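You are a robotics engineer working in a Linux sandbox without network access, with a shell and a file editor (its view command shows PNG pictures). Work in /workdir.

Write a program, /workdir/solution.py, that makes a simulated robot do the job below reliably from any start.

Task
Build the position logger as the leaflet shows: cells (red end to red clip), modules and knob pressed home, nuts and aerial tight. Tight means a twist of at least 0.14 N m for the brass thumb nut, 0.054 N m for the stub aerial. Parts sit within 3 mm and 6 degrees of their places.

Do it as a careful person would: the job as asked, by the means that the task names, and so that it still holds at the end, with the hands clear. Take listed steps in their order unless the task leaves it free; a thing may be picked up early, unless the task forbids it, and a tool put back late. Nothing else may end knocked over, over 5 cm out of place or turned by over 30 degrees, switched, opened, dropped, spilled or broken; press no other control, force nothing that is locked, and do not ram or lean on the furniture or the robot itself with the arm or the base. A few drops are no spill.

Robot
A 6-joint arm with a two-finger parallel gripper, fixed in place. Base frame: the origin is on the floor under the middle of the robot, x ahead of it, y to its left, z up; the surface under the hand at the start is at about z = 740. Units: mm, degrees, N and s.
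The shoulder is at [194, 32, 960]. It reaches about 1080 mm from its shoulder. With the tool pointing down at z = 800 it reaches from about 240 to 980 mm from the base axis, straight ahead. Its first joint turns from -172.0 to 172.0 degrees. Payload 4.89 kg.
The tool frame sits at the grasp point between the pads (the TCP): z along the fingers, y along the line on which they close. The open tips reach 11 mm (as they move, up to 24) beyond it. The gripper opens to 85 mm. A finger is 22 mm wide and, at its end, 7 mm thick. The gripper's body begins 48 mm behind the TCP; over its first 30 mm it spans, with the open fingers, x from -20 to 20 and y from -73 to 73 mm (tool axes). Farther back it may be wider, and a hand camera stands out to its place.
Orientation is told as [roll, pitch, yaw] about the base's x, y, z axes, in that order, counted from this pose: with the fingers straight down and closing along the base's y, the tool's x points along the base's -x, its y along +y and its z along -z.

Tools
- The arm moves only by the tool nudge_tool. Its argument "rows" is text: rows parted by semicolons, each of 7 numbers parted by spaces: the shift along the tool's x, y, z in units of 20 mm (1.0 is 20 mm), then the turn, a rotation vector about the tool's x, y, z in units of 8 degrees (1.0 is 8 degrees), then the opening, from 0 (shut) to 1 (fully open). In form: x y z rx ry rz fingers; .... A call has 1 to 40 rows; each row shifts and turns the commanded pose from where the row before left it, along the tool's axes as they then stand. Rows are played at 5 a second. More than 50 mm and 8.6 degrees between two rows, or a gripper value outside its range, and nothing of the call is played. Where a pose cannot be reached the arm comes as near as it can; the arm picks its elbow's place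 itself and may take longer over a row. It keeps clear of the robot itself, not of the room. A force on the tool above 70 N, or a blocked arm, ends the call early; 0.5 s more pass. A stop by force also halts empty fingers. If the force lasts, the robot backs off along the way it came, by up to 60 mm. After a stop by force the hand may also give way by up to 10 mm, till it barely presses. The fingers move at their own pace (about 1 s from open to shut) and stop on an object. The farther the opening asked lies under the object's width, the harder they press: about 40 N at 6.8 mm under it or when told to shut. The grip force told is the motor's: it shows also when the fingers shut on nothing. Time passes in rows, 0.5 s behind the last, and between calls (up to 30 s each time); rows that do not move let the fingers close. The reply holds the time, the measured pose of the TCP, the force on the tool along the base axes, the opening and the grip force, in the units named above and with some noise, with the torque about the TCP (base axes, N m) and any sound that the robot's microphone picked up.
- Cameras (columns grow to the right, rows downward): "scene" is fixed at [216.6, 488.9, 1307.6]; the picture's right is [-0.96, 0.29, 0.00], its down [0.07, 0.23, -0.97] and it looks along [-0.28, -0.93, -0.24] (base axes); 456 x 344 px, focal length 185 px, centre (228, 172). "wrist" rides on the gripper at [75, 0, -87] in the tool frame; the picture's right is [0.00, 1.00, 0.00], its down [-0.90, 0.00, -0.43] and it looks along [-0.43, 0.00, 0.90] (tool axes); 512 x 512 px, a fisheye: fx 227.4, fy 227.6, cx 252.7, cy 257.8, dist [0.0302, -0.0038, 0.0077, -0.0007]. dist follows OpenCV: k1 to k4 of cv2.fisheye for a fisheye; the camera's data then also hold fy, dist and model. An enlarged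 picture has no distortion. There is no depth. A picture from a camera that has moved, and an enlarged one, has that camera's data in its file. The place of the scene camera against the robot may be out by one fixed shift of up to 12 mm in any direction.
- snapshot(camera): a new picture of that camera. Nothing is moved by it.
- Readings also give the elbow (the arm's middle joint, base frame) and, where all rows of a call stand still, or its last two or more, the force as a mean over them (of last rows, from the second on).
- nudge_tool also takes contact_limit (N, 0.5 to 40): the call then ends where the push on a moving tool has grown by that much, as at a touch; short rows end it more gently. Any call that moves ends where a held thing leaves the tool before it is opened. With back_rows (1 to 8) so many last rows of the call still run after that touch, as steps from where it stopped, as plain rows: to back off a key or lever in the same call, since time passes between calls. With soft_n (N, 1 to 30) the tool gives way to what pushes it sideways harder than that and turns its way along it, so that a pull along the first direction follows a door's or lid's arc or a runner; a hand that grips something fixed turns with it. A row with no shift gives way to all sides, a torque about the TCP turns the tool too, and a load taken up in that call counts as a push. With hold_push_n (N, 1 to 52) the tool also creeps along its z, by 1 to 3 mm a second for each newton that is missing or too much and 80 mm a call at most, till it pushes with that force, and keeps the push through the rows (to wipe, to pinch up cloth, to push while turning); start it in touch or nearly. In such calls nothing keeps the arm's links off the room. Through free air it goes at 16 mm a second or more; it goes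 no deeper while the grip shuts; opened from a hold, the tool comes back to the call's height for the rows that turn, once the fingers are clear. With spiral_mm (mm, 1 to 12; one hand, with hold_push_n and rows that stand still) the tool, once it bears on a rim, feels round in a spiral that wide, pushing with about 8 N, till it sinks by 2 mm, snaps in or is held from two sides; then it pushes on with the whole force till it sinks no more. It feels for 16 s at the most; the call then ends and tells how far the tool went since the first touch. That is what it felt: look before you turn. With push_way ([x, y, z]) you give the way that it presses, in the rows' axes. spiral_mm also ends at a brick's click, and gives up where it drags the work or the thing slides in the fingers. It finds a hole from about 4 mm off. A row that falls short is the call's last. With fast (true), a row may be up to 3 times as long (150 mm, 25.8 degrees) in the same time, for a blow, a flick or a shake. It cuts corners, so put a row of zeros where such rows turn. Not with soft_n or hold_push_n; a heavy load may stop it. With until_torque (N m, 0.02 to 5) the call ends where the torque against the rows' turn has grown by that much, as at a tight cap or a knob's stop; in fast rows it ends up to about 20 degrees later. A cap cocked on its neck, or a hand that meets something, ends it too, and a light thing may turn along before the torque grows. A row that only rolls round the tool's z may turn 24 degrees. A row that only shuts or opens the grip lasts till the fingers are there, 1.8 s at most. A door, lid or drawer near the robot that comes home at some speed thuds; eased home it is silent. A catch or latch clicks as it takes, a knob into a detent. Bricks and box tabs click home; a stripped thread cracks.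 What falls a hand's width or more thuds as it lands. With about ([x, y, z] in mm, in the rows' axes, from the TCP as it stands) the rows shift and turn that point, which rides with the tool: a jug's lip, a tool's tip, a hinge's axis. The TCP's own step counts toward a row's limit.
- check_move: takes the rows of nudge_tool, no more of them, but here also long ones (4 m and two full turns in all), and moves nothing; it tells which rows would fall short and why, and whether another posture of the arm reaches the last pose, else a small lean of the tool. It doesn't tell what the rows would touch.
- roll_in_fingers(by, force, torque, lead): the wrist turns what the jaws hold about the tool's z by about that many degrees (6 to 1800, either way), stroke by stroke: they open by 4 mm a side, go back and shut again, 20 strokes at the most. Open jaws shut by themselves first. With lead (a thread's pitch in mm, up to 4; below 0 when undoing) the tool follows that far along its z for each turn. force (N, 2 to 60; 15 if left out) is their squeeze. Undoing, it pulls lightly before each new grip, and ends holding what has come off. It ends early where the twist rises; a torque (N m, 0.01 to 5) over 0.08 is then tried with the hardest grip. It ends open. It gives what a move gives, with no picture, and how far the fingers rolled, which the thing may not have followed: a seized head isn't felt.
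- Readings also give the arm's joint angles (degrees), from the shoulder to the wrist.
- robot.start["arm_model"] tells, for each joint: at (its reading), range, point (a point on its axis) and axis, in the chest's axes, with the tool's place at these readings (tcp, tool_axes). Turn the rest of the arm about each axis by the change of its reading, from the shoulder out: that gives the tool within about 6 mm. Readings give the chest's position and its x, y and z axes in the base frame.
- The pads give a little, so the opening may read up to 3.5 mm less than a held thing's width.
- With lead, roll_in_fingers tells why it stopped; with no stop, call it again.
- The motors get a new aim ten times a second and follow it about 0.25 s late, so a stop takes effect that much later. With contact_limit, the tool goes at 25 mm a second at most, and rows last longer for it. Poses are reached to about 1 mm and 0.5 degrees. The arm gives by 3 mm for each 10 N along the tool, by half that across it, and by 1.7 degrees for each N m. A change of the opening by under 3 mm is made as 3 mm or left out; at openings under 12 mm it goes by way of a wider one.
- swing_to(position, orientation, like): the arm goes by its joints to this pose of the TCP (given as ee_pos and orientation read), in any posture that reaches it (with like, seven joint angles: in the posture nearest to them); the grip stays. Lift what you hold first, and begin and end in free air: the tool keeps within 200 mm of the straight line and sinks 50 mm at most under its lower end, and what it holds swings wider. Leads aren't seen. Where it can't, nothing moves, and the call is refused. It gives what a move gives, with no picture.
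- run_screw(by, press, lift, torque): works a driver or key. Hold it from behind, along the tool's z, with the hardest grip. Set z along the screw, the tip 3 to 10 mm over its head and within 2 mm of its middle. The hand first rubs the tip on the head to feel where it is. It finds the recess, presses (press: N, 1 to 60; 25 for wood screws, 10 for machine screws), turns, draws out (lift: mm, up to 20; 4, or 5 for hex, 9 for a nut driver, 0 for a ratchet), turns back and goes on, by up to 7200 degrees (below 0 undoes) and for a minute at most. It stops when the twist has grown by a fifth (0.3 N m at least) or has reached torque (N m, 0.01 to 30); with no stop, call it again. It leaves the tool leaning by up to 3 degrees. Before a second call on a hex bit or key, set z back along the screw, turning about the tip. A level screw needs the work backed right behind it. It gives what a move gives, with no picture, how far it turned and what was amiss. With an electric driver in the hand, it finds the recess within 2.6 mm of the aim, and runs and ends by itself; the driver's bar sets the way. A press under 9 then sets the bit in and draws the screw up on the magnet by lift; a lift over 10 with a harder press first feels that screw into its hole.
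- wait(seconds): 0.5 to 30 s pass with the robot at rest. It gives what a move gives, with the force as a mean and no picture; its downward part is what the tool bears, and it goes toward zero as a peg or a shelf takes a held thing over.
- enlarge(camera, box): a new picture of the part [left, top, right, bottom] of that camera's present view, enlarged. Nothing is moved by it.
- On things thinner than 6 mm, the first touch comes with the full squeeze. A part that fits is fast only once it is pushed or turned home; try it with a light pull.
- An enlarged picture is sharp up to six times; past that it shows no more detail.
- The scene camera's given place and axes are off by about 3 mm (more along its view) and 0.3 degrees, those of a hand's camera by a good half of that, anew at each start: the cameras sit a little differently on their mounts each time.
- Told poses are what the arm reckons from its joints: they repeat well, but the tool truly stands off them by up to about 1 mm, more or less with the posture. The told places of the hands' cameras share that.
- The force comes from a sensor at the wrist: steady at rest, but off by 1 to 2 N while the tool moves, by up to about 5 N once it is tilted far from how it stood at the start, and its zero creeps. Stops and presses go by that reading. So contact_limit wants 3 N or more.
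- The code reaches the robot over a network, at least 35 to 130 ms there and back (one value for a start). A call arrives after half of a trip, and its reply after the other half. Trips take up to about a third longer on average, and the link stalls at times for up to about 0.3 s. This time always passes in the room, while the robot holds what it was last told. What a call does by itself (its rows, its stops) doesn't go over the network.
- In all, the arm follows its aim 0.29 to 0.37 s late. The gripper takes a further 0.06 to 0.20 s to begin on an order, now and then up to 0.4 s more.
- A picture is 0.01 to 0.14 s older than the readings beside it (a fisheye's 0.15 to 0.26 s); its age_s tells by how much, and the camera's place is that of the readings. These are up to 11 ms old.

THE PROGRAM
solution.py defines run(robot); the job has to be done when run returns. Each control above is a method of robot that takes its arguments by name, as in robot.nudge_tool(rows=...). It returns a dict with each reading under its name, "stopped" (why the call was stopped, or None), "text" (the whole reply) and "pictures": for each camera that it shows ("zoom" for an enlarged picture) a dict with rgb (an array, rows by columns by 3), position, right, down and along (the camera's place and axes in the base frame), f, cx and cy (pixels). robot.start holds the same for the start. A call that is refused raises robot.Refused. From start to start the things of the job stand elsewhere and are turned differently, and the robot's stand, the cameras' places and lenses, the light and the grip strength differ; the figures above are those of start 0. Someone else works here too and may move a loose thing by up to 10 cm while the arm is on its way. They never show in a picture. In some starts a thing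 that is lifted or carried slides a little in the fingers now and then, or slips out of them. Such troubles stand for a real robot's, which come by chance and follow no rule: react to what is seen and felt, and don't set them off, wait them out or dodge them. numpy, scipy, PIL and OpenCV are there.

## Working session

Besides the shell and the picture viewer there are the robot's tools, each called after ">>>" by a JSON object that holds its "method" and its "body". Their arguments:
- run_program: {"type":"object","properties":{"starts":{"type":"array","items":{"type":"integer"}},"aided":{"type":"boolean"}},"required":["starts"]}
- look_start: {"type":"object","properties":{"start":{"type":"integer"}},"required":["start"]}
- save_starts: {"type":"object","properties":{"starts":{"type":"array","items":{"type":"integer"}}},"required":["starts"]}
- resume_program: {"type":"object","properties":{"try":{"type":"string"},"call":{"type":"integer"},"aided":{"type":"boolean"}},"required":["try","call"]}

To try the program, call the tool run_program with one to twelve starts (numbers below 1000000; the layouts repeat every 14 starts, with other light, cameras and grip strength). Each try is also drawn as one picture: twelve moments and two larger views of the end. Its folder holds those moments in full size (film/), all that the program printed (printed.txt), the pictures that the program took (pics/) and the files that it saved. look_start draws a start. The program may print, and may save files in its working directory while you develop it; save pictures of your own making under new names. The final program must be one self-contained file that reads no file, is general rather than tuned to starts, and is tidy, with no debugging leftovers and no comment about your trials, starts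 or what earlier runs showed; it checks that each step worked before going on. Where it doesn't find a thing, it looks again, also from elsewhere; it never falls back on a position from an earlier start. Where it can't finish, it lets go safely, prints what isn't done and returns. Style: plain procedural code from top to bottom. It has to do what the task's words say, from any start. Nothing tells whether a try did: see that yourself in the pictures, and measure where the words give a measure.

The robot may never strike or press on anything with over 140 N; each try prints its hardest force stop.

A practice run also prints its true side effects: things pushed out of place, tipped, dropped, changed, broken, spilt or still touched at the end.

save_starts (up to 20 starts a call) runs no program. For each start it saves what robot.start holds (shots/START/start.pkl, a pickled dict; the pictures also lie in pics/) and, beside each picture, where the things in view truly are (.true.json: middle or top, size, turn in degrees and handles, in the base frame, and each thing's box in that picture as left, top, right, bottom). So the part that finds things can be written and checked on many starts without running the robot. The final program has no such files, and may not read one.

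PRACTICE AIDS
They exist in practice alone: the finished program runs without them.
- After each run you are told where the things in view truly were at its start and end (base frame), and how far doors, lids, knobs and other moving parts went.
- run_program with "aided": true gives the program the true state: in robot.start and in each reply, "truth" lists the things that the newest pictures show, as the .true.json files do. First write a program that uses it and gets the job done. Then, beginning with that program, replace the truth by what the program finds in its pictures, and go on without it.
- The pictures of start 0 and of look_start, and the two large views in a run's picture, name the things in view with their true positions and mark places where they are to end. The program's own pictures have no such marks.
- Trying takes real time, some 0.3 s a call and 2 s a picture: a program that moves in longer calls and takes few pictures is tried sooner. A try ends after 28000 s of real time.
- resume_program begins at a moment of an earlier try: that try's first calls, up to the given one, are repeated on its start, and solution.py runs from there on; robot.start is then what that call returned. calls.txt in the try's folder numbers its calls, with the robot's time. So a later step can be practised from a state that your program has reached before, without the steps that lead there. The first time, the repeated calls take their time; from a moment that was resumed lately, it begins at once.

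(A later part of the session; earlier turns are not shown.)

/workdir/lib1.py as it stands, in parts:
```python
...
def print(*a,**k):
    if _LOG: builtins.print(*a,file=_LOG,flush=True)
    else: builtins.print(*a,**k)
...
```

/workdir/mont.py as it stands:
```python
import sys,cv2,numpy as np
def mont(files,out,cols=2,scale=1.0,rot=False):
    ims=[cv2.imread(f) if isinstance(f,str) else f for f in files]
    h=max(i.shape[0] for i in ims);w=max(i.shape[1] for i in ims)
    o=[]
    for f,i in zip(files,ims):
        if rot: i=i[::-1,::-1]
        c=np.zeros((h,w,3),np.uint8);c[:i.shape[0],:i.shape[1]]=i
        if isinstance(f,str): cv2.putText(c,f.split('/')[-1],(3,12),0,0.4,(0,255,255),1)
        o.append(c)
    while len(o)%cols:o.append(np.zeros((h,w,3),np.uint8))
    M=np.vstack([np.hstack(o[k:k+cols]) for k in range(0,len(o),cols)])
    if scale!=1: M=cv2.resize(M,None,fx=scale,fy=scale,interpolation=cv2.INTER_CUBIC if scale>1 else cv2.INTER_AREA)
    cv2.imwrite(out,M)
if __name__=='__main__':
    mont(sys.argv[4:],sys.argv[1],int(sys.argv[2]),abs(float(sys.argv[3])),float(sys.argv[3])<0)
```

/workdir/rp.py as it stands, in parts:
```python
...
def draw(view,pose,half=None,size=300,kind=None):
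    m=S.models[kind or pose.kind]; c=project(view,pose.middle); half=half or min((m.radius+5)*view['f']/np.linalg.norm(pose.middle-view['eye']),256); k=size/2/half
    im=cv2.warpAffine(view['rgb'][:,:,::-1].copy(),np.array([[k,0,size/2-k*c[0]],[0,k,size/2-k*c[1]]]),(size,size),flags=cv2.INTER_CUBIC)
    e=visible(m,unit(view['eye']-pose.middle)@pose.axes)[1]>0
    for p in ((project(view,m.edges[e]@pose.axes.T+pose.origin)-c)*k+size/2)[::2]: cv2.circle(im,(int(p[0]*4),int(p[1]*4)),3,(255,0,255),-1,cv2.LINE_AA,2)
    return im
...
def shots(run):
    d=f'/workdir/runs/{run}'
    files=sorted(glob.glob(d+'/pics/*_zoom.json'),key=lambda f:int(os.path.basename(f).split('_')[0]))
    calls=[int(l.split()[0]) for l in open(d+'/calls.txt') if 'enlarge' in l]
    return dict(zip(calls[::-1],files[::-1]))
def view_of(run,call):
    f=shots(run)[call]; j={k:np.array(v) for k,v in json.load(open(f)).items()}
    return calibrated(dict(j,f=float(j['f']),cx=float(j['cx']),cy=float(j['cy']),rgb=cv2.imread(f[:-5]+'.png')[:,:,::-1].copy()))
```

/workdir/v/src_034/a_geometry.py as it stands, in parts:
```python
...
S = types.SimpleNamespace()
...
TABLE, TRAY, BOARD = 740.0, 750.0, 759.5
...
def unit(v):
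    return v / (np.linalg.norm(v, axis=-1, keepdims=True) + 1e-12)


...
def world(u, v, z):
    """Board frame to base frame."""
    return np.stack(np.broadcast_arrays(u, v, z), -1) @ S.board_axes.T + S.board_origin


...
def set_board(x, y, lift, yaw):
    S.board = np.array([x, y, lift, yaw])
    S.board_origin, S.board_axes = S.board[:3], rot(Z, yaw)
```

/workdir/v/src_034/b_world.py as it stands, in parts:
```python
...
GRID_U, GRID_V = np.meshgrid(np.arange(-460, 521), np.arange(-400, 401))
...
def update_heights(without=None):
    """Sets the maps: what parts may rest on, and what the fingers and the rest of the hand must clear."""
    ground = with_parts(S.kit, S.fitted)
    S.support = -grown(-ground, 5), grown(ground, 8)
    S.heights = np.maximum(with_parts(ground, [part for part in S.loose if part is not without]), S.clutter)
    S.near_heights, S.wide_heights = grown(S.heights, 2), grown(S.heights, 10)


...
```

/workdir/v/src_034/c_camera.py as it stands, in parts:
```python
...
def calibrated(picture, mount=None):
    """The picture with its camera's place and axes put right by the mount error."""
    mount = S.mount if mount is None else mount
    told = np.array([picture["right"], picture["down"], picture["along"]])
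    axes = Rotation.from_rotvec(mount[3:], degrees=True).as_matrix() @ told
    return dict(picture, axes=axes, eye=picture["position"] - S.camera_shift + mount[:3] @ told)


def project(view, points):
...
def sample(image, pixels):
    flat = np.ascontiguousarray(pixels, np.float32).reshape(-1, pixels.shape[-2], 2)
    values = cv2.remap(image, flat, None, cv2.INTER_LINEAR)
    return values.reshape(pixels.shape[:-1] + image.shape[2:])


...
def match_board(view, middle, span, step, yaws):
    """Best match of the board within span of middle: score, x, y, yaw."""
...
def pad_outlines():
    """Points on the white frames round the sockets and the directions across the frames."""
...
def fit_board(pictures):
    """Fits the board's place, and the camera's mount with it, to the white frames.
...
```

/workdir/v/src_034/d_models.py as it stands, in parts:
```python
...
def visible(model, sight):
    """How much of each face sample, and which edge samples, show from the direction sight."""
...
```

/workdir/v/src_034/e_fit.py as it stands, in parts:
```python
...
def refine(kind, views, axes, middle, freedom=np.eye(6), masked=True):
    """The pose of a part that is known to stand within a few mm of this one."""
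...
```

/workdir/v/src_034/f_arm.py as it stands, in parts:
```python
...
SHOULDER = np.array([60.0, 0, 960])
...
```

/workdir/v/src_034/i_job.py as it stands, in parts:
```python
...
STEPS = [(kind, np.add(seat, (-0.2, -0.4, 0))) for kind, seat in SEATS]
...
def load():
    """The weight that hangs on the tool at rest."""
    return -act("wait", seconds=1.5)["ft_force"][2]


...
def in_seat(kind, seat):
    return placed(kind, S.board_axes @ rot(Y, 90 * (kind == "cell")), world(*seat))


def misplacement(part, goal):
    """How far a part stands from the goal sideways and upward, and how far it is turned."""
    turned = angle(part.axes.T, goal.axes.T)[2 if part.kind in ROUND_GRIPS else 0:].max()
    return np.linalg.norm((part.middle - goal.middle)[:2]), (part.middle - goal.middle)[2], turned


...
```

>>> {"method": "run_program", "body": {"starts": [208,209,210,211,212,213,214,215], "aided": false}}

```text
start 208: the program ran to its end; ended at 2615 s after 1383 calls; force stops 0; side effects: none; picture: runs/034_start208/film.png
truly, at the start (base frame, mm): white pillar middle [66.0, 709.0, 762.0], turned -145.0 degrees; white pillar middle [99.0, 643.0, 745.0], turned -45.0 degrees; white pillar middle [279.0, 557.0, 762.0], turned 3.0 degrees; white pillar middle [366.0, 416.0, 762.0], turned 72.0 degrees; clear cover middle [134.0, 849.0, 774.0], turned 45.0 degrees; yellow lithium cell middle [194.0, 703.0, 759.0], turned -45.0 degrees; yellow lithium cell middle [161.0, 670.0, 759.0], turned 135.0 degrees; controller module middle [481.0, 435.0, 752.0], turned -20.0 degrees; compass module middle [499.0, 734.0, 747.0], turned -145.0 degrees; receiver module middle [443.0, 638.0, 758.0], turned -17.0 degrees; radio module middle [577.0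, 515.0, 747.0], turned -116.0 degrees; charger module middle [536.0, 676.0, 747.0], turned 159.0 degrees; screen module middle [454.0, 530.0, 757.0], turned -59.0 degrees; encoder module middle [423.0, 470.0, 759.0], turned -99.0 degrees; brass thumb nut middle [173.0, 604.0, 757.0], turned 57.0 degrees; brass thumb nut middle [129.0, 629.0, 749.0], turned -133.0 degrees
truly, at the end (base frame, mm): white pillar middle [435.0, 710.0, 772.0], turned 150.0 degrees; white pillar middle [301.0, 844.0, 772.0], turned -115.0 degrees; white pillar middle [216.0, 759.0, 772.0], turned 41.0 degrees; clear cover middle [325.0, 735.0, 796.0], turned -45.0 degrees; yellow lithium cell middle [328.0, 797.0, 771.0], turned -45.0 degrees; yellow lithium cell middle [387.0, 737.0, 771.0], turned -45.0 degrees; controller module middle [285.0, 778.0, 767.0], turned -45.0 degrees; compass module middle [319.0, 743.0, 766.0], turned -45.0 degrees; receiver module middle [343.0, 719.0, 768.0], turned -45.0 degrees; radio module middle [370.0, 693.0, 767.0], turned -44.0 degrees; charger module middle [252.0, 743.0, 767.0], turned -45.0 degrees; screen module middle [287.0, 708.0, 766.0], turned -45.0 degrees; encoder module middle [324.0, 671.0, 779.0], turned -46.0 degrees; brass thumb nut middle [435.0, 710.0, 793.0], turned -41.0 degrees; brass thumb nut middle [215.0, 760.0, 793.0], turned -4.0 degrees; brass thumb nut middle [300.0, 844.0, 793.0], turned -138.0 degrees
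The position logger is built.

start 209: the program ran to its end; ended at 2741 s after 1546 calls; force stops 0; side effects: none; picture: runs/034_start209/film.png
truly, at the start (base frame, mm): white pillar middle [444.0, -441.0, 762.0], turned -72.0 degrees; white pillar middle [445.0, -329.0, 762.0], turned -150.0 degrees; white pillar middle [370.0, -214.0, 762.0], turned -39.0 degrees; white pillar middle [395.0, -566.0, 762.0], turned -108.0 degrees; clear cover middle [495.0, -145.0, 774.0], turned 0.0 degrees; yellow lithium cell middle [433.0, -267.0, 759.0], turned 104.0 degrees; yellow lithium cell middle [388.0, -290.0, 759.0], turned 90.0 degrees; controller module middle [628.0, -600.0, 758.0], turned 109.0 degrees; compass module middle [657.0, -485.0, 747.0], turned -17.0 degrees; receiver module middle [363.0, -665.0, 758.0], turned -106.0 degrees; radio module middle [503.0, -680.0, 750.0], turned 64.0 degrees; charger module middle [458.0, -515.0, 757.0], turned 138.0 degrees; screen module middle [569.0, -640.0, 757.0], turned 175.0 degrees; encoder module middle [426.0, -660.0, 759.0], turned 121.0 degrees; brass thumb nut middle [383.0, -365.0, 757.0], turned -90.0 degrees; brass thumb nut middle [413.0, -445.0, 757.0], turned 169.0 degrees
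truly, at the end (base frame, mm): white pillar middle [609.0, -455.0, 772.0], turned 18.0 degrees; white pillar middle [489.0, -454.0, 772.0], turned -23.0 degrees; white pillar middle [490.0, -265.0, 772.0], turned -80.0 degrees; clear cover middle [549.0, -360.0, 796.0], turned -90.0 degrees; yellow lithium cell middle [595.0, -318.0, 771.0], turned -90.0 degrees; yellow lithium cell middle [595.0, -402.0, 771.0], turned -90.0 degrees; controller module middle [551.0, -302.0, 767.0], turned -90.0 degrees; compass module middle [551.0, -350.0, 766.0], turned -90.0 degrees; receiver module middle [551.0, -384.0, 768.0], turned -90.0 degrees; radio module middle [551.0, -421.0, 767.0], turned -90.0 degrees; charger module middle [503.0, -302.0, 767.0], turned -90.0 degrees; screen module middle [503.0, -352.0, 766.0], turned -90.0 degrees; encoder module middle [503.0, -405.0, 779.0], turned -89.0 degrees; brass thumb nut middle [609.0, -455.0, 793.0], turned -65.0 degrees; brass thumb nut middle [489.0, -265.0, 793.0], turned -109.0 degrees; brass thumb nut middle [489.0, -455.0, 793.0], turned 147.0 degrees
The position logger is built.

start 210: the program ran to its end; ended at 2630 s after 1415 calls; force stops 0; side effects: none; picture: runs/034_start210/film.png
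truly, at the start (base frame, mm): white pillar middle [459.0, -579.0, 762.0], turned 53.0 degrees; white pillar middle [406.0, -520.0, 762.0], turned 140.0 degrees; white pillar middle [347.0, -558.0, 762.0], turned -159.0 degrees; white pillar middle [469.0, -718.0, 762.0], turned -96.0 degrees; clear cover middle [495.0, -295.0, 774.0], turned 0.0 degrees; yellow lithium cell middle [434.0, -440.0, 759.0], turned -90.0 degrees; yellow lithium cell middle [366.0, -371.0, 759.0], turned -95.0 degrees; controller module middle [423.0, -850.0, 748.0], turned 93.0 degrees; compass module middle [590.0, -646.0, 757.0], turned 101.0 degrees; radio module middle [552.0, -815.0, 757.0], turned 127.0 degrees; charger module middle [636.0, -669.0, 757.0], turned -116.0 degrees; screen module middle [499.0, -764.0, 757.0], turned -149.0 degrees; encoder module middle [504.0, -842.0, 749.0], turned 17.0 degrees; brass thumb nut middle [351.0, -458.0, 757.0], turned 123.0 degrees; brass thumb nut middle [395.0, -485.0, 757.0], turned -178.0 degrees; brass thumb nut middle [397.0, -575.0, 757.0], turned -50.0 degrees
truly, at the end (base frame, mm): white pillar middle [610.0, -415.0, 772.0], turned 127.0 degrees; white pillar middle [610.0, -605.0, 772.0], turned -176.0 degrees; white pillar middle [489.0, -604.0, 772.0], turned -104.0 degrees; white pillar middle [489.0, -415.0, 772.0], turned -54.0 degrees; clear cover middle [550.0, -510.0, 796.0], turned -90.0 degrees; yellow lithium cell middle [596.0, -468.0, 771.0], turned -90.0 degrees; yellow lithium cell middle [595.0, -552.0, 771.0], turned -90.0 degrees; controller module middle [552.0, -452.0, 767.0], turned -90.0 degrees; compass module middle [551.0, -500.0, 766.0], turned -90.0 degrees; receiver module middle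 [551.0, -534.0, 768.0], turned -90.0 degrees; radio module middle [551.0, -571.0, 767.0], turned -90.0 degrees; charger module middle [504.0, -452.0, 767.0], turned -89.0 degrees; screen module middle [503.0, -502.0, 766.0], turned -90.0 degrees; encoder module middle [503.0, -555.0, 779.0], turned -91.0 degrees; brass thumb nut middle [489.0, -604.0, 793.0], turned -136.0 degrees; brass thumb nut middle [610.0, -415.0, 793.0], turned -154.0 degrees
The position logger is built.

start 211: the program ran to its end; ended at 2892 s after 1582 calls; force stops 0; side effects: none; picture: runs/034_start211/film.png
truly, at the start (base frame, mm): white pillar middle [287.0, -417.0, 752.0], turned 9.0 degrees; white pillar middle [279.0, -507.0, 745.0], turned -88.0 degrees; white pillar middle [370.0, -507.0, 762.0], turned -54.0 degrees; white pillar middle [273.0, -692.0, 752.0], turned 109.0 degrees; clear cover middle [445.0, -245.0, 774.0], turned 0.0 degrees; yellow lithium cell middle [384.0, -390.0, 759.0], turned -90.0 degrees; yellow lithium cell middle [300.0, -359.0, 759.0], turned 86.0 degrees; controller module middle [409.0, -791.0, 748.0], turned 105.0 degrees; compass module middle [622.0, -685.0, 747.0], turned 168.0 degrees; receiver module middle [604.0, -598.0, 753.0], turned -64.0 degrees; charger module middle [514.0, -611.0, 757.0], turned -124.0 degrees; screen module middle [419.0, -729.0, 757.0], turned -111.0 degrees; brass thumb nut middle [266.0, -539.0, 747.0], turned -45.0 degrees; brass thumb nut middle [276.0, -298.0, 750.0], turned -89.0 degrees; brass thumb nut middle [332.0, -456.0, 757.0], turned -79.0 degrees; brass thumb nut middle [282.0, -600.0, 747.0], turned 33.0 degrees
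truly, at the end (base frame, mm): white pillar middle [439.0, -554.0, 772.0], turned 69.0 degrees; white pillar middle [559.0, -555.0, 772.0], turned -137.0 degrees; white pillar middle [560.0, -365.0, 772.0], turned 53.0 degrees; white pillar middle [440.0, -364.0, 772.0], turned -132.0 degrees; clear cover middle [500.0, -460.0, 796.0], turned -90.0 degrees; yellow lithium cell middle [546.0, -417.0, 771.0], turned -90.0 degrees; yellow lithium cell middle [546.0, -501.0, 771.0], turned -90.0 degrees; controller module middle [502.0, -401.0, 767.0], turned -90.0 degrees; compass module middle [502.0, -450.0, 766.0], turned -91.0 degrees; receiver module middle [502.0, -484.0, 768.0], turned -91.0 degrees; radio module middle [501.0, -521.0, 767.0], turned -91.0 degrees; charger module middle [454.0, -401.0, 767.0], turned -90.0 degrees; screen module middle [454.0, -451.0, 766.0], turned -90.0 degrees; encoder module middle [454.0, -504.0, 779.0], turned -90.0 degrees; brass thumb nut middle [439.0, -554.0, 793.0], turned 10.0 degrees; brass thumb nut middle [440.0, -364.0, 793.0], turned 83.0 degrees
The position logger is built.

start 212: the program ran to its end; ended at 3113 s after 1608 calls; force stops 0; side effects: none; picture: runs/034_start212/film.png
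truly, at the start (base frame, mm): white pillar middle [379.0, -469.0, 762.0], turned 83.0 degrees; white pillar middle [378.0, -440.0, 762.0], turned 38.0 degrees; white pillar middle [323.0, -401.0, 762.0], turned -145.0 degrees; white pillar middle [326.0, -628.0, 762.0], turned 180.0 degrees; clear cover middle [445.0, -195.0, 774.0], turned 0.0 degrees; yellow lithium cell middle [384.0, -340.0, 759.0], turned -90.0 degrees; yellow lithium cell middle [338.0, -340.0, 759.0], turned 90.0 degrees; controller module middle [609.0, -672.0, 747.0], turned -116.0 degrees; compass module middle [464.0, -542.0, 757.0], turned 102.0 degrees; receiver module middle [284.0, -623.0, 748.0], turned 37.0 degrees; radio module middle [435.0, -732.0, 747.0], turned -134.0 degrees; charger module middle [606.0, -601.0, 749.0], turned -9.0 degrees; screen module middle [600.0, -728.0, 747.0], turned 36.0 degrees; encoder module middle [501.0, -625.0, 759.0], turned -70.0 degrees; brass thumb nut middle [275.0, -282.0, 750.0], turned -86.0 degrees; brass thumb nut middle [277.0, -432.0, 750.0], turned -89.0 degrees
truly, at the end (base frame, mm): white pillar middle [560.0, -505.0, 772.0], turned 127.0 degrees; white pillar middle [560.0, -315.0, 772.0], turned 58.0 degrees; white pillar middle [439.0, -505.0, 772.0], turned -130.0 degrees; white pillar middle [439.0, -315.0, 772.0], turned -136.0 degrees; clear cover middle [499.0, -411.0, 796.0], turned -90.0 degrees; yellow lithium cell middle [546.0, -368.0, 771.0], turned -90.0 degrees; yellow lithium cell middle [546.0, -452.0, 771.0], turned -90.0 degrees; controller module middle [502.0, -352.0, 767.0], turned -90.0 degrees; compass module middle [502.0, -401.0, 766.0], turned -90.0 degrees; receiver module middle [502.0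, -435.0, 768.0], turned -90.0 degrees; radio module middle [502.0, -472.0, 767.0], turned -90.0 degrees; charger module middle [454.0, -353.0, 767.0], turned -90.0 degrees; screen module middle [454.0, -403.0, 766.0], turned -90.0 degrees; encoder module middle [454.0, -456.0, 779.0], turned -89.0 degrees; brass thumb nut middle [440.0, -315.0, 793.0], turned -1.0 degrees; brass thumb nut middle [440.0, -505.0, 793.0], turned -107.0 degrees
Trying again: the fingers met something on their way down
Trying again: the fingers met something on their way down
Trying again: the fingers did not close on the part
Trying again: the arm finds no way there
Trying again: the arm finds no way there
The position logger is built.

start 213: the program ran to its end; ended at 2350 s after 2110 calls; force stops 0; side effects: none; picture: runs/034_start213/film.png
truly, at the start (base frame, mm): white pillar middle [339.0, -157.0, 752.0], turned 11.0 degrees; white pillar middle [354.0, -116.0, 762.0], turned -18.0 degrees; white pillar middle [337.0, -243.0, 752.0], turned 117.0 degrees; white pillar middle [592.0, -513.0, 762.0], turned 165.0 degrees; clear cover middle [495.0, -95.0, 774.0], turned 0.0 degrees; yellow lithium cell middle [434.0, -240.0, 759.0], turned -90.0 degrees; yellow lithium cell middle [388.0, -240.0, 759.0], turned 90.0 degrees; controller module middle [571.0, -628.0, 748.0], turned 15.0 degrees; compass module middle [577.0, -445.0, 757.0], turned -136.0 degrees; receiver module middle [658.0, -489.0, 748.0], turned -124.0 degrees; radio module middle [579.0, -574.0, 757.0], turned -125.0 degrees; charger module middle [316.0, -425.0, 747.0], turned -1.0 degrees; screen module middle [655.0, -582.0, 747.0], turned 86.0 degrees; encoder module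 middle [463.0, -646.0, 749.0], turned -20.0 degrees; brass thumb nut middle [444.0, -323.0, 757.0], turned -62.0 degrees; brass thumb nut middle [325.0, -213.0, 750.0], turned 93.0 degrees
truly, at the end (base frame, mm): white pillar middle [592.0, -513.0, 762.0], turned 165.0 degrees; clear cover middle [495.0, -95.0, 774.0], turned 0.0 degrees; yellow lithium cell middle [597.0, -268.0, 771.0], turned -90.0 degrees; yellow lithium cell middle [449.0, -532.0, 759.0], turned -62.0 degrees; controller module middle [571.0, -628.0, 748.0], turned 15.0 degrees; compass module middle [577.0, -445.0, 757.0], turned -136.0 degrees; receiver module middle [658.0, -489.0, 748.0], turned -124.0 degrees; radio module middle [579.0, -574.0, 757.0], turned -125.0 degrees; charger module middle [316.0, -425.0, 747.0], turned -1.0 degrees; screen module middle [655.0, -582.0, 747.0], turned 86.0 degrees; encoder module middle [463.0, -646.0, 749.0], turned -20.0 degrees; brass thumb nut middle [444.0, -323.0, 757.0], turned -62.0 degrees; brass thumb nut middle [334.0, -327.0, 747.0], turned 139.0 degrees; brass thumb nut middle [501.0, -501.0, 757.0], turned 106.0 degrees; black knob middle [358.0, -566.0, 758.0], turned -90.0 degrees; stub aerial middle [377.0, -490.0, 779.0], turned -90.0 degrees
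Trying again: the cell is not in its seat
Trying again: no cell was found
Trying again: the part has turned in the fingers
Not done: cell, cell, radio, receiver, compass, controller, encoder, screen, charger, pillar, pillar, pillar, pillar, cover, nut, nut, nut, nut, aerial, knob

start 214: the program ran to its end; ended at 2786 s after 1427 calls; force stops 0; side effects: none; picture: runs/034_start214/film.png
truly, at the start (base frame, mm): white pillar middle [328.0, -503.0, 745.0], turned -93.0 degrees; white pillar middle [364.0, -299.0, 762.0], turned 81.0 degrees; white pillar middle [454.0, -339.0, 762.0], turned -79.0 degrees; white pillar middle [357.0, -736.0, 762.0], turned 176.0 degrees; clear cover middle [495.0, -245.0, 774.0], turned 0.0 degrees; yellow lithium cell middle [434.0, -390.0, 759.0], turned -90.0 degrees; yellow lithium cell middle [388.0, -390.0, 759.0], turned 90.0 degrees; controller module middle [553.0, -789.0, 748.0], turned 23.0 degrees; compass module middle [693.0, -733.0, 747.0], turned -104.0 degrees; receiver module middle [355.0, -700.0, 758.0], turned 180.0 degrees; radio module middle [481.0, -745.0, 757.0], turned -119.0 degrees; charger module middle [333.0, -602.0, 747.0], turned -134.0 degrees; screen module middle [416.0, -762.0, 757.0], turned -53.0 degrees; encoder module middle [562.0, -709.0, 759.0], turned 49.0 degrees; brass thumb nut middle [448.0, -502.0, 757.0], turned -38.0 degrees; brass thumb nut middle [349.0, -376.0, 757.0], turned 74.0 degrees
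truly, at the end (base frame, mm): white pillar middle [609.0, -555.0, 772.0], turned 133.0 degrees; white pillar middle [489.0, -555.0, 772.0], turned -174.0 degrees; white pillar middle [610.0, -365.0, 772.0], turned -65.0 degrees; white pillar middle [489.0, -365.0, 772.0], turned -121.0 degrees; clear cover middle [550.0, -460.0, 796.0], turned -90.0 degrees; yellow lithium cell middle [595.0, -418.0, 771.0], turned -90.0 degrees; yellow lithium cell middle [595.0, -502.0, 771.0], turned -89.0 degrees; controller module middle [551.0, -402.0, 767.0], turned -90.0 degrees; compass module middle [551.0, -450.0, 766.0], turned -90.0 degrees; receiver module middle [551.0, -484.0, 768.0], turned -90.0 degrees; radio module middle [551.0, -521.0, 767.0], turned -90.0 degrees; charger module middle [503.0, -402.0, 767.0], turned -90.0 degrees; screen module middle [503.0, -452.0, 766.0], turned -90.0 degrees; encoder module middle [503.0, -505.0, 779.0], turned -91.0 degrees; brass thumb nut middle [609.0, -365.0, 793.0], turned 59.0 degrees; brass thumb nut middle [489.0, -555.0, 793.0], turned 132.0 degrees
Trying again: the receiver did not enter its seat
The position logger is built.

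start 215: the program ran to its end; ended at 2722 s after 1504 calls; force stops 0; side effects: none; picture: runs/034_start215/film.png
truly, at the start (base frame, mm): white pillar middle [469.0, -428.0, 762.0], turned -97.0 degrees; white pillar middle [497.0, -428.0, 762.0], turned -83.0 degrees; white pillar middle [433.0, -458.0, 745.0], turned 94.0 degrees; white pillar middle [462.0, -663.0, 762.0], turned 84.0 degrees; clear cover middle [595.0, -145.0, 774.0], turned 0.0 degrees; yellow lithium cell middle [534.0, -290.0, 759.0], turned -90.0 degrees; yellow lithium cell middle [447.0, -255.0, 759.0], turned 6.0 degrees; controller module middle [700.0, -684.0, 747.0], turned 151.0 degrees; compass module middle [790.0, -590.0, 747.0], turned 119.0 degrees; receiver module middle [651.0, -534.0, 758.0], turned -74.0 degrees; radio module middle [524.0, -687.0, 747.0], turned 171.0 degrees; charger module middle [756.0, -478.0, 749.0], turned -160.0 degrees; screen module middle [589.0, -682.0, 753.0], turned -124.0 degrees; encoder module middle [610.0, -598.0, 759.0], turned 45.0 degrees; brass thumb nut middle [448.0, -349.0, 757.0], turned 35.0 degrees; brass thumb nut middle [492.0, -385.0, 757.0], turned 171.0 degrees
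truly, at the end (base frame, mm): white pillar middle [590.0, -455.0, 772.0], turned -46.0 degrees; white pillar middle [710.0, -454.0, 772.0], turned 120.0 degrees; white pillar middle [590.0, -264.0, 772.0], turned 142.0 degrees; clear cover middle [650.0, -359.0, 796.0], turned -90.0 degrees; yellow lithium cell middle [696.0, -317.0, 771.0], turned -90.0 degrees; yellow lithium cell middle [696.0, -401.0, 771.0], turned -90.0 degrees; controller module middle [652.0, -301.0, 767.0], turned -90.0 degrees; compass module middle [652.0, -350.0, 766.0], turned -90.0 degrees; receiver module middle [652.0, -383.0, 768.0], turned -89.0 degrees; radio module middle [652.0, -421.0, 767.0], turned -90.0 degrees; charger module middle [604.0, -302.0, 767.0], turned -90.0 degrees; screen module middle [604.0, -352.0, 766.0], turned -89.0 degrees; encoder module middle [604.0, -405.0, 779.0], turned -90.0 degrees; brass thumb nut middle [710.0, -454.0, 793.0], turned 57.0 degrees; brass thumb nut middle [590.0, -455.0, 793.0], turned 161.0 degrees; brass thumb nut middle [589.0, -265.0, 793.0], turned 18.0 degrees
Trying again: the fingers did not close on the part
The position logger is built.
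```

```bash
cd /workdir && ls runs/034_start213 && cat runs/034_start213/printed.txt && ls runs/034_start213/pics | wc -l && awk '{print $4}' runs/034_start213/calls.txt | sort | uniq -c && head -c 1500 runs/034_start213/calls.txt; ls runs/034_start213/film
```

```text
calls.txt
film
film.png
pics
printed.txt
solution.py
Trying again: the cell is not in its seat
Trying again: no cell was found
Trying again: the part has turned in the fingers
Not done: cell, cell, radio, receiver, compass, controller, encoder, screen, charger, pillar, pillar, pillar, pillar, cover, nut, nut, nut, nut, aerial, knob
1388
    693 check_move
    691 enlarge
    724 nudge_tool
      1 snapshot
      1 wait
1 2.8 s snapshot
2 3.3 s check_move
3 5.6 s nudge_tool
4 5.7 s enlarge
5 6.0 s check_move
6 8.5 s nudge_tool
7 8.6 s enlarge
8 8.7 s check_move
9 13.7 s nudge_tool
10 13.8 s enlarge
11 13.9 s check_move
12 19.0 s nudge_tool
13 19.1 s enlarge
14 19.2 s check_move
15 21.4 s nudge_tool
16 21.5 s enlarge
17 21.6 s check_move
18 23.5 s nudge_tool
19 23.6 s enlarge
20 23.7 s check_move
21 25.7 s nudge_tool
22 25.8 s enlarge
23 25.9 s check_move
24 29.5 s nudge_tool
25 29.5 s enlarge
26 29.7 s check_move
27 38.4 s nudge_tool
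28 38.5 s enlarge
29 38.9 s check_move
30 45.5 s nudge_tool
31 45.6 s enlarge
32 46.0 s check_move
33 47.5 s nudge_tool
34 47.6 s enlarge
35 48.1 s check_move
36 50.8 s nudge_tool
37 50.9 s enlarge
38 51.3 s check_move
39 53.5 s nudge_tool
40 53.5 s enlarge
41 53.9 s check_move
42 56.1 s nudge_tool
43 56.1 s enlarge
44 56.6 s check_move
45 58.7 s nudge_tool
46 58.8 s enlarge
47 59.2 s check_move
48 61.4 s nudge_tool
49 61.5 s enlarge
50 61.9 s check_move
51 64.0 s nudge_tool
52 64.1 s enlarge
53 64.5 s check_move
54 66.7 s nudge_tool
55 66.8 s enlarge
56 67.2 s check_move
57 69.3 s nudge_tool
58 69.4 s enlarge
59 69.8 s check_move
60 72.0 s nudge_tool
61 72.0 s enlarge
62 72.5 s check_move
63 74.6 s nudge_tool
64 74.7 s enlarge
65 75.1 s check_move
66 77.2 s nudge_tool
67 77.5 s enlarge
68 78.0 s check_move
69 80.1 s nudge_tool
70 80.2 s enlarge
71 80.7 s check_move
72 82.8 s nudge_tool
73 82.9 s enlarge
74 83.3 s check_move
75 85.5 s nudge_tool
76 85.6 s enlarg00_0s.png
01_56s.png
02_132s.png
03_215s.png
04_339s.png
05_521s.png
06_798s.png
07_984s.png
08_1213s.png
09_1494s.png
10_2046s.png
11_2350s.png
```

View /workdir/runs/034_start213/film.png

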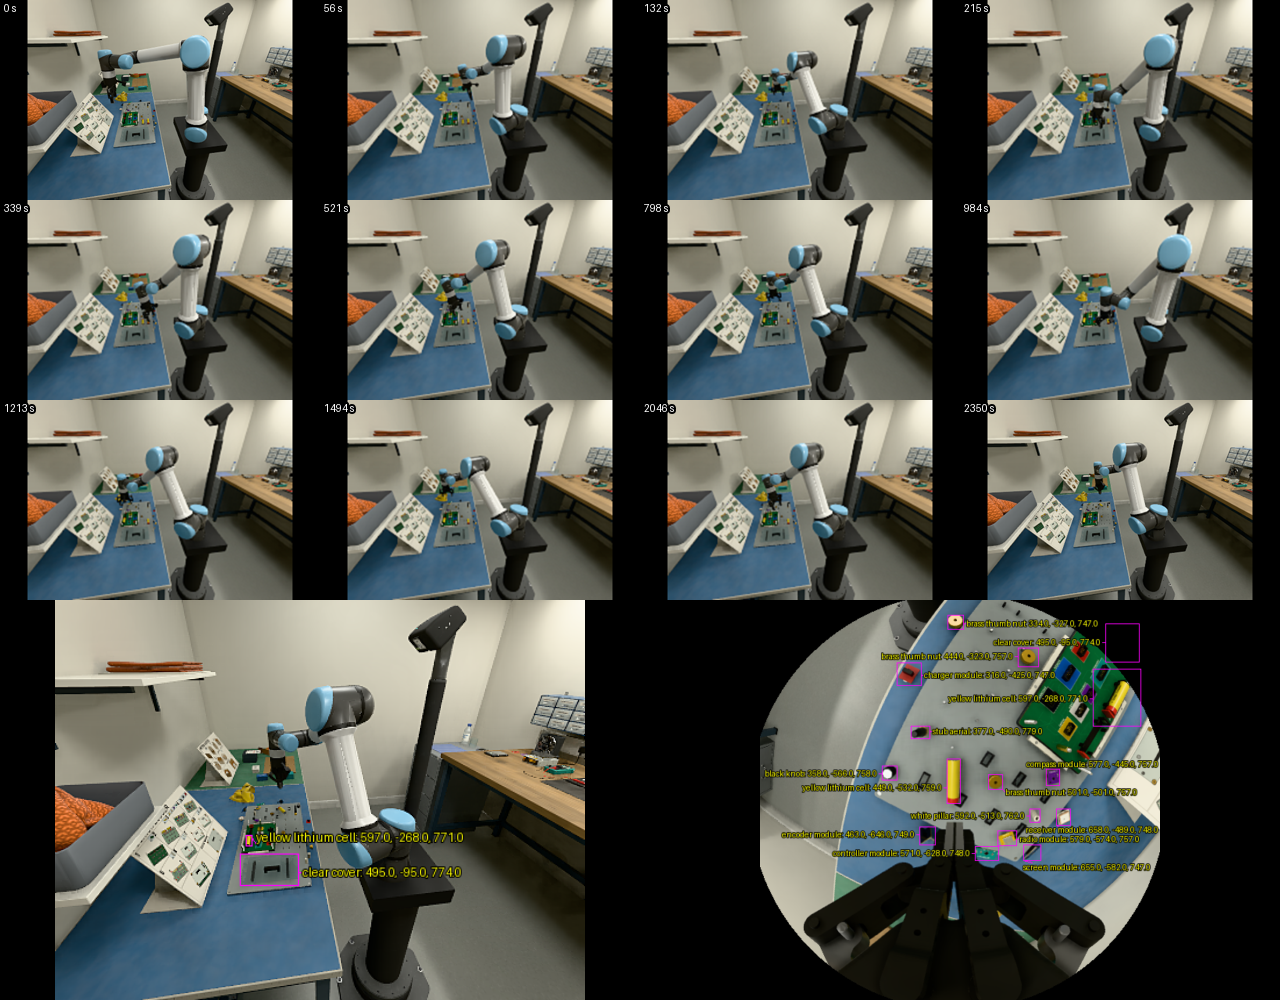

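```bash
cd /workdir && grep -n -B12 -A22 wait runs/034_start213/calls.txt | cut -d: -f2 | tr '\n' ';' ; echo; ls runs/034_start213/pics | head -8; cat runs/034_start213/pics/000_wrist.json; echo; cat runs/034_start213/pics/002_zoom.json; echo; sed -n 1,140p src/d_models.py
```

```text
566-566 673.3 s nudge_tool;567-567 674.6 s nudge_tool;568-568 676.0 s nudge_tool;569-569 677.3 s nudge_tool;570-570 678.7 s nudge_tool;571-571 680.4 s nudge_tool;572-572 681.8 s nudge_tool;573-573 681.9 s check_move;574-574 685.0 s nudge_tool;575-575 685.1 s enlarge;576-576 686.1 s nudge_tool;577-577 687.3 s nudge_tool;578 689.3 s wait;579-579 692.5 s nudge_tool;580-580 693.7 s nudge_tool;581-581 695.3 s nudge_tool;582-582 697.6 s nudge_tool;583-583 700.0 s nudge_tool;584-584 701.8 s nudge_tool;585-585 702.9 s nudge_tool;586-586 703.0 s check_move;587-587 704.0 s nudge_tool;588-588 706.1 s nudge_tool;589-589 706.2 s enlarge;590-590 706.3 s check_move;591-591 710.0 s nudge_tool;592-592 710.1 s enlarge;593-593 710.2 s check_move;594-594 713.0 s nudge_tool;595-595 713.1 s enlarge;596-596 714.4 s nudge_tool;597-597 716.0 s nudge_tool;598-598 716.1 s check_move;599-599 717.6 s nudge_tool;600-600 717.7 s enlarge;
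000_scene.json
000_scene.png
000_wrist.json
000_wrist.png
001_wrist.json
001_wrist.png
005_zoom.json
005_zoom.png
{"position": [532.8, -125.4, 1153.2], "right": [-0.0011, 1.0, 0.0005], "down": [0.9035, 0.0008, 0.4286], "along": [0.4286, 0.0008, -0.9035], "f": 227.4, "cx": 252.7, "cy": 257.8, "fy": 227.6, "dist": [0.0302, -0.0038, 0.0077, -0.0007], "model": "fisheye", "age_s": 0.156}

# ---------------------------------------------------------------- what the parts look like
# Each paint's plain colour, then how it shows in shade, in glare and lit by the blue table.
PAINTS = {
    "teal": ((4, 135, 125), (3, 80, 75), (110, 185, 175), (0, 80, 115)),
    "blue": ((0, 78, 175), (0, 35, 95), (70, 130, 215), (0, 50, 140)),
    "red": ((190, 28, 7), (95, 15, 5), (250, 120, 110), (85, 5, 25)),
    "yellow": ((208, 162, 5), (130, 100, 4), (245, 210, 90), (100, 110, 10)),
    "lemon": ((225, 194, 29), (120, 105, 15), (255, 240, 100), (140, 150, 30)),
    "purple": ((106, 27, 153), (55, 10, 85), (165, 110, 205), (45, 15, 130)),
    "white": ((225, 214, 203), (160, 148, 137), (255, 250, 245), (240, 225, 205)),
    "shaded": ((153, 145, 133), (80, 76, 66), (245, 232, 218), (90, 105, 120)),
    "tan": ((206, 162, 125), (106, 81, 55), (245, 200, 165), (130, 120, 110)),
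    "black": ((20, 16, 10), (2, 1, 2), (75, 70, 62), (3, 28, 50)),
    "hole": ((40, 32, 18), (0, 0, 0), (106, 96, 78), (60, 20, 0)),
    "rim": ((135, 126, 78), (59, 57, 29), (217, 201, 137), (70, 90, 80)),
    "metal": ((160, 152, 142), (75, 73, 68), (250, 245, 245), (70, 110, 150)),
    "brass": ((163, 121, 12), (90, 68, 4), (254, 204, 79), (55, 70, 8)),
    "clear": ((120, 135, 138), (150, 150, 150), (60, 65, 68), (70, 120, 90)),
    "glare": ((254, 210, 110), (250, 190, 50), (255, 240, 220), (255, 225, 180)),
}


def box(x, y, z0, z1, width, depth, top, side=None, bottom=None, turn=0):
    corners = np.array([[1, -1], [1, 1], [-1, 1], [-1, -1]]) * [width / 2, depth / 2]
    return corners @ rot(Z, turn)[:2, :2].T + [x, y], z0, z1, top, side or top, bottom or side or top


def rod(x, y, z0, z1, diameter, top, side=None, bottom=None, facets=20):
    corners = rot(Z, np.arange(facets) * 360 / facets)[:, :2, 0] * diameter / 2 * 1.006
    return corners + [x, y], z0, z1, top, side or top, bottom or side or top


def module(name, label, *fittings):
    _, _, width, depth, colour = PADS[name]
    solids = [box(0, 0, 10.3, 12, width, depth, colour, "rim", colour), box(0, 0, 0, 10.3, PLUGS[name], 5.8, "black"),
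              box(0, -3.3, 0.8, 8.8, 3.5, 0.9, "black"), *fittings]
    return solids + [box(0, 2.2 - depth / 2, 12, 12.02, label, 2.6, colour + " white")] * (label > 0)


def bore(length, diameter):
    return [rod(0, 0, length, length + 0.02, diameter, "hole"), rod(0, 0, -0.02, 0, diameter, "hole")]


SOLIDS = {
    "radio": module("radio", 11.4, box(-1, 2, 12, 14.5, 16.1, 13.1, "metal"), rod(10, 6, 12, 13.5, 2.3, "brass")),
    "receiver": module("receiver", 0, box(0, 0, 12, 16, 22, 22, "tan"), box(0, 0, 16, 16.02, 18, 18, "white")),
    "compass": module("compass", 14.3, box(0, 2.5, 12, 12.7, 4.2, 4.2, "black"),
                      box(6, 7, 12, 12.8, 1.6, 2.8, "black")),
    "controller": module("controller", 24.7, box(-20.6, 0, 12, 14.7, 6.4, 7.3, "metal"),
                         box(2, 2, 12, 12.7, 6.8, 6.8, "black", turn=45),
                         box(-9, 3, 12, 13.4, 3.2, 4.2, "metal black"), box(14, 3, 12, 13.4, 3.2, 4.2, "metal black")),
    "encoder": module("encoder", 17.9, box(0, 0, 12, 18.4, 12, 12, "metal"), rod(0, 0, 18.4, 22.2, 7, "metal"),
                      rod(0, 0, 22.2, 39, 6, "metal")),
    "screen": module("screen", 14.7, box(0, 2, 12, 13.6, 34, 23, "black black metal", "black"),
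                     box(0, -8.5, 13.6, 13.62, 15, 2, "brass")),
    "charger": module("charger", 16.4, box(0, 9.7, 12, 14.6, 7.2, 6, "metal"), box(0, 0, 12, 13.3, 5, 4, "black")),
    "cell": [rod(0, 0, 0, 56.8, 18.2, "lemon", "lemon", "metal"), rod(0, 0, 56.8, 64.4, 18.3, "red")],
    "pillar": [rod(0, 0, 0, 24, 10.5, "white", "shaded", "white"), *bore(24, 5.5)],
    "nut": [rod(0, 0, 5, 14, 19.1, "brass glare", "brass", "brass glare", facets=24),
            rod(0, 0, 0, 5, 10.3, "brass glare"), *bore(14, 4.6)],
    "knob": [rod(0, 0, 0, 16, 17.2, "black"), rod(0, 0, 16, 16.02, 13.8, "metal white")],
    "aerial": [rod(0, 0, 0, 12, 13.5, "brass glare", "brass"), rod(0, 0, 12, 27, 12.5, "black"),
               rod(0, 0, 27, 57, 9, "black")],
    "handle": [box(0, 0, 14.5, 23.5, 59.5, 13.5, "black"), *(box(x, 0, 3, 14.5, 9.5, 9.5, "black") for x in (-24, 24))],
    "cover": [box(0, 0, 0, 3, 210, 140, "clear"), box(*HANDLE, 14.5, 23.5, 59.5, 13.5, "black"),
              rod(*AERIAL_POST, 3, 3.02, 11, "clear"), rod(*PADS["encoder"][:2], 3, 3.02, 9, "clear"),
              *(rod(u, v, 3, 3.02, 6, "clear") for u, v in STUDS)],
}


def directions(count):
    """Unit vectors spread evenly over the sphere."""
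    z = np.linspace(1, -1, count)
    turn = np.arange(count) * np.pi * (3 - np.sqrt(5))
    return np.stack([np.sqrt(1 - z * z) * np.cos(turn), np.sqrt(1 - z * z) * np.sin(turn), z], 1)


def build_model(solids):
    """Sample points on the faces and edges of a set of prisms."""
    rng = np.random.default_rng(0)
    faces, edges, hulls = [], [], []
    for corners, z0, z1, top, side, bottom in solids:
        low, high = (np.c_[corners, np.full(len(corners), z)] for z in (z0, z1))
        sides = np.roll(low, -1, 0) - low
        outward = unit(np.cross(sides, Z))
        hulls.append((np.r_[outward, [Z, -Z]], np.r_[(outward * low).sum(1), z1, -z0]))
        patches = [(ring.mean(0), ring[i] - ring.mean(0), sides[i], 0.5, normal, paint)
                   for ring, normal, paint in ((high, Z, top), (low, -Z, bottom)) for i in range(len(low))]
        lines = []
        for i in range(len(low)):
            if z1 - z0 > 0.5:
                patches.append((low[i], sides[i], (z1 - z0) * Z, 1, outward[i], side))
                lines += [(high[i], sides[i], outward[i], Z, False), (low[i], sides[i], outward[i], -Z, False),
                          (low[i], (z1 - z0) * Z, outward[i], outward[i - 1], len(low) == 20)]
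            else:
                lines.append((high[i], sides[i], Z, Z, False) if z0 > 0 else (low[i], sides[i], -Z, -Z, False))
        for start, a, b, share, normal, paint in patches:
            area = np.linalg.norm(np.cross(a, b)) * share
            count = int(area / (1.5 if paint != "clear" else 12) + rng.random())
            s, t = (np.arange(count) + rng.random()) / max(count, 1), (np.arange(count) * 0.618034 + rng.random()) % 1
            s, t = (s, t) if share == 1 else (np.sqrt(s), np.sqrt(s) * t)
            faces += [(start + i * a + j * b, normal, paint) for i, j in zip(s, t)]
        for start, line, first, second, smooth in lines:
            count = int(np.linalg.norm(line) / 0.7 + rng.random())
            edges += [(start + (i + 0.5) / count * line, unit(line), first, second, smooth) for i in range(count)]
    corners = np.concatenate([np.c_[s[0], np.full(len(s[0]), z)] for s in solids for z in s[1:3]])
    model = types.SimpleNamespace(hulls=hulls, corners=corners, round=len(solids[0][0]) > 4)
    model.middle = Z * corners[:, 2].max() / 2
    model.radius = np.linalg.norm(corners - model.middle, axis=1).max()
    model.points, model.normals, paints = map(np.array, zip(*faces))
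    model.paints, model.paint = np.unique(paints, return_inverse=True)
    model.edges, model.tangents, model.first, model.second, model.smooth = map(np.array, zip(*edges))
    model.sights = directions(300)
    model.faces_seen, model.edges_seen = map(np.array, zip(*(visible(model, d) for d in model.sights)))
    return model


def visible(model, sight):
    """How much of each face sample, and which edge samples, show from the direction sight."""
    first, second = model.first @ sight > 0, model.second @ sight > 0
    weights = np.r_[np.maximum(model.normals @ sight, 0), np.where(model.smooth, first ^ second, first | second)]
    front = np.flatnonzero(weights)
    starts = np.r_[model.points + 0.005 * model.normals, model.edges + 0.05 * (model.first + model.second)][front]
    for normals, levels in model.hulls:
        rate = normals @ sight + 1e-9
        reach = (levels - starts @ normals.T) / rate
        weights[front[np.maximum(reach[:, rate < 0].max(1), 0) < reach[:, rate > 0].min(1)]] = 0
    weights = weights.astype(np.float32)
    faces, edges = np.split(weights, [len(model.points)])
    return faces, edges * np.linalg.norm(np.cross(model.tangents, sight), axis=1)


def colour_bins(rgb):
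    """Index of each colour in a table over two chromas and the brightness."""
    light = np.log(rgb.max(-1).astype(np.float32) + 20)
    cells = np.concatenate([chroma(rgb) * 12 + 28, (light[..., None] - 3) * 7], -1)
    return np.ravel_multi_index(np.moveaxis(cells.astype(int), -1, 0), (56, 56, 20), mode="clip")


def colour_table(rgb, blur):cat: runs/034_start213/pics/002_zoom.json: No such file or directory
```

```bash
cd /workdir && cat > rf.py <<'E'
"""replay of a final-build run: calibrates from its pictures"""
from rp import *
import rp
def raw(run,call):
    f=shots(run)[call]; j={k:np.array(v) for k,v in json.load(open(f)).items()}
    return dict(j,f=float(j['f']),cx=float(j['cx']),cy=float(j['cy']),rgb=cv2.imread(f[:-5]+'.png')[:,:,::-1].copy())
def calib(run,xy=None):
    d=f'/workdir/runs/{run}'
    sh=sorted(shots(run))
    j={k:np.array(v) for k,v in json.load(open(d+'/pics/001_wrist.json')).items()}
    pic=dict(j,f=float(j['f']),cx=float(j['cx']),cy=float(j['cy']),rgb=cv2.imread(d+'/pics/001_wrist.png')[:,:,::-1].copy())
    S.mount=np.zeros(6); S.camera_shift=np.zeros(3); S.lens=pic
    s,x,y,_=match_board(calibrated(pic),SHOULDER,1100,6,range(0,360,15))
    if xy: x,y=xy
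    s,x,y,yaw=match_board(calibrated(raw(run,sh[0])),(x,y),120,3,range(0,360,6))
    pics=[raw(run,c) for c in sh[1:9]]
    view=calibrated(pics[0])
    _,x,y,yaw=match_board(view,(x,y),15,1.5,yaw+np.arange(-6,6.1)); set_board(x,y,0,yaw)
    share=fit_board(pics)
    tray=sample(view["rgb"],project(view,world(*np.mgrid[-20:130:3,-130:-90:3],TRAY)))
    grey=np.median(tray.reshape(-1,3),0); S.white_balance=grey.mean()/grey
    S.loose,S.fitted=[],[]
    S.clutter=np.zeros(GRID_U.shape,np.float32); update_heights()
    print('board',share,S.board,S.mount,grey)
E
cat > t50.py <<'E'
from rf import *
run='034_start213'; calib(run)
kind,seat=STEPS[0]
goal=in_seat(kind,seat)
views=[view_of(run,c) for c in (589,592,595)]
seen=refine(goal.kind,views,goal.axes,goal.middle)
print(misplacement(seen,goal),seen.edge,seen.colour,seen.score,(seen.middle-goal.middle)@S.board_axes)
cv2.imwrite('a.png',np.vstack([np.hstack([cv2.resize(v['rgb'][:,:,::-1],(420,420)) for v in views]),np.hstack([draw(v,seen,size=420) for v in views])]))
E
python t50.py
```

```text
board 0.5282738095238095 [ 552.8  -312.97   -0.32  270.  ] [-0.83 -1.34  1.81  0.16  0.06 -0.  ] [139. 149. 139.]
(np.float64(1.7434894519263513), np.float64(4.220426735387832), np.float64(0.622595515184966)) 0.4644815880149818 1.635897798091562 1553.11400349831 [-0.29 -1.72  4.22]
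```

View /workdir/a.png

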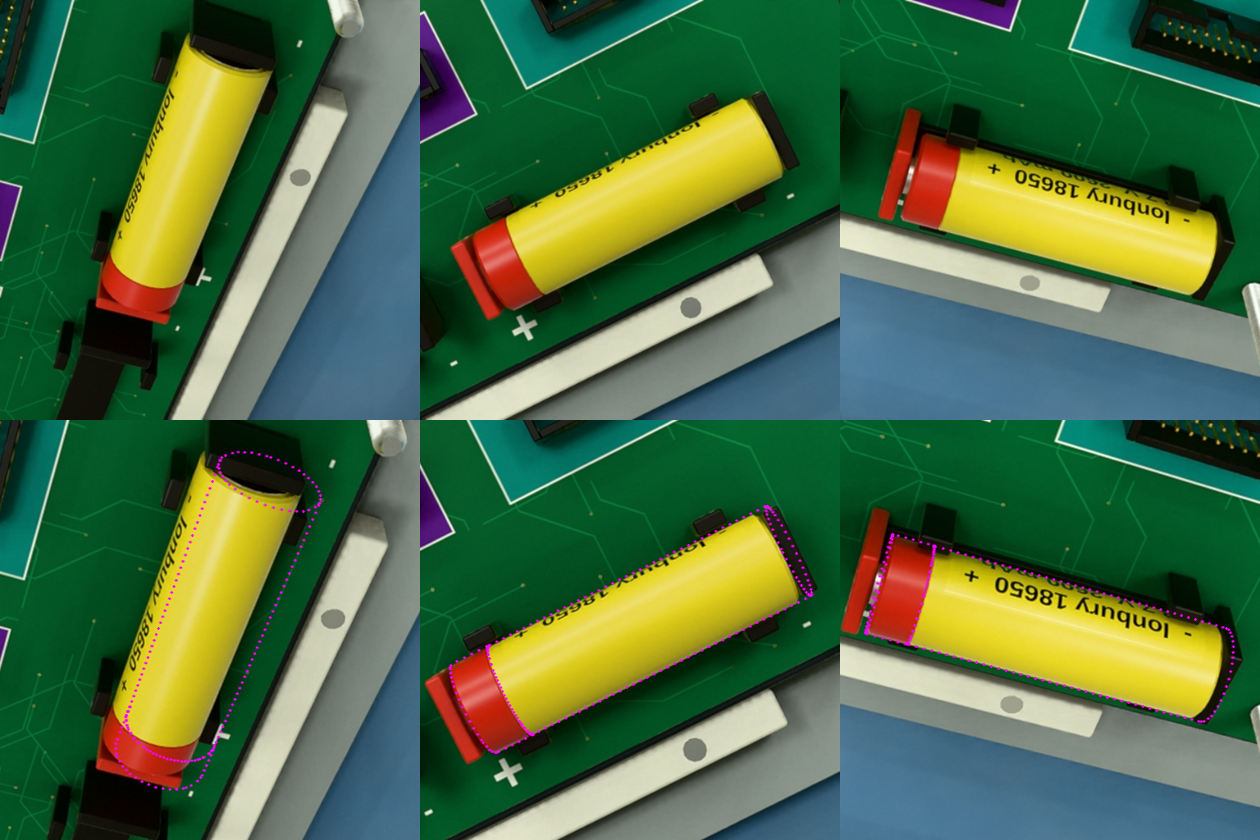

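```bash
cd /workdir && cat > t51.py <<'E'
from rf import *
run='034_start213'; calib(run)
kind,seat=STEPS[0]
goal=in_seat(kind,seat)
calls=(589,592,595)
views=[view_of(run,c) for c in calls]
ims=[]
pts,_=pad_outlines()
for c,v in zip(calls,views):
    r=raw(run,c); print(c,r['position'],r['along'],r['f'],r.get('age_s'))
    im=v['rgb'][:,:,::-1].copy()
    m=S.models['cell']; e=visible(m,unit(v['eye']-goal.middle)@goal.axes)[1]>0
    for p in np.r_[project(v,m.edges[e]@goal.axes.T+goal.origin)[::2],project(v,world(*pts.T))]: cv2.circle(im,(int(p[0]*4),int(p[1]*4)),5,(255,0,255),-1,cv2.LINE_AA,2)
    ims.append(im)
cv2.imwrite('a.png',np.hstack(ims))
E
python t51.py; sed -n 584,602p runs/034_start213/calls.txt
```

```text
board 0.5282738095238095 [ 552.8  -312.97   -0.32  270.  ] [-0.83 -1.34  1.81  0.16  0.06 -0.  ] [139. 149. 139.]
589 [ 562.9 -156.2  950.4] [ 0.19 -0.55 -0.81] 1207.6 0.181
592 [ 583.9 -263.2  979.7] [ 0.08 -0.04 -1.  ] 1207.6 0.171
595 [ 484.8 -308.5  942.2] [ 0.55  0.18 -0.82] 1207.6 0.168
584 701.8 s nudge_tool
585 702.9 s nudge_tool
586 703.0 s check_move
587 704.0 s nudge_tool
588 706.1 s nudge_tool
589 706.2 s enlarge
590 706.3 s check_move
591 710.0 s nudge_tool
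592 710.1 s enlarge
593 710.2 s check_move
594 713.0 s nudge_tool
595 713.1 s enlarge
596 714.4 s nudge_tool
597 716.0 s nudge_tool
598 716.1 s check_move
599 717.6 s nudge_tool
600 717.7 s enlarge
601 717.8 s check_move
602 720.6 s nudge_tool
```

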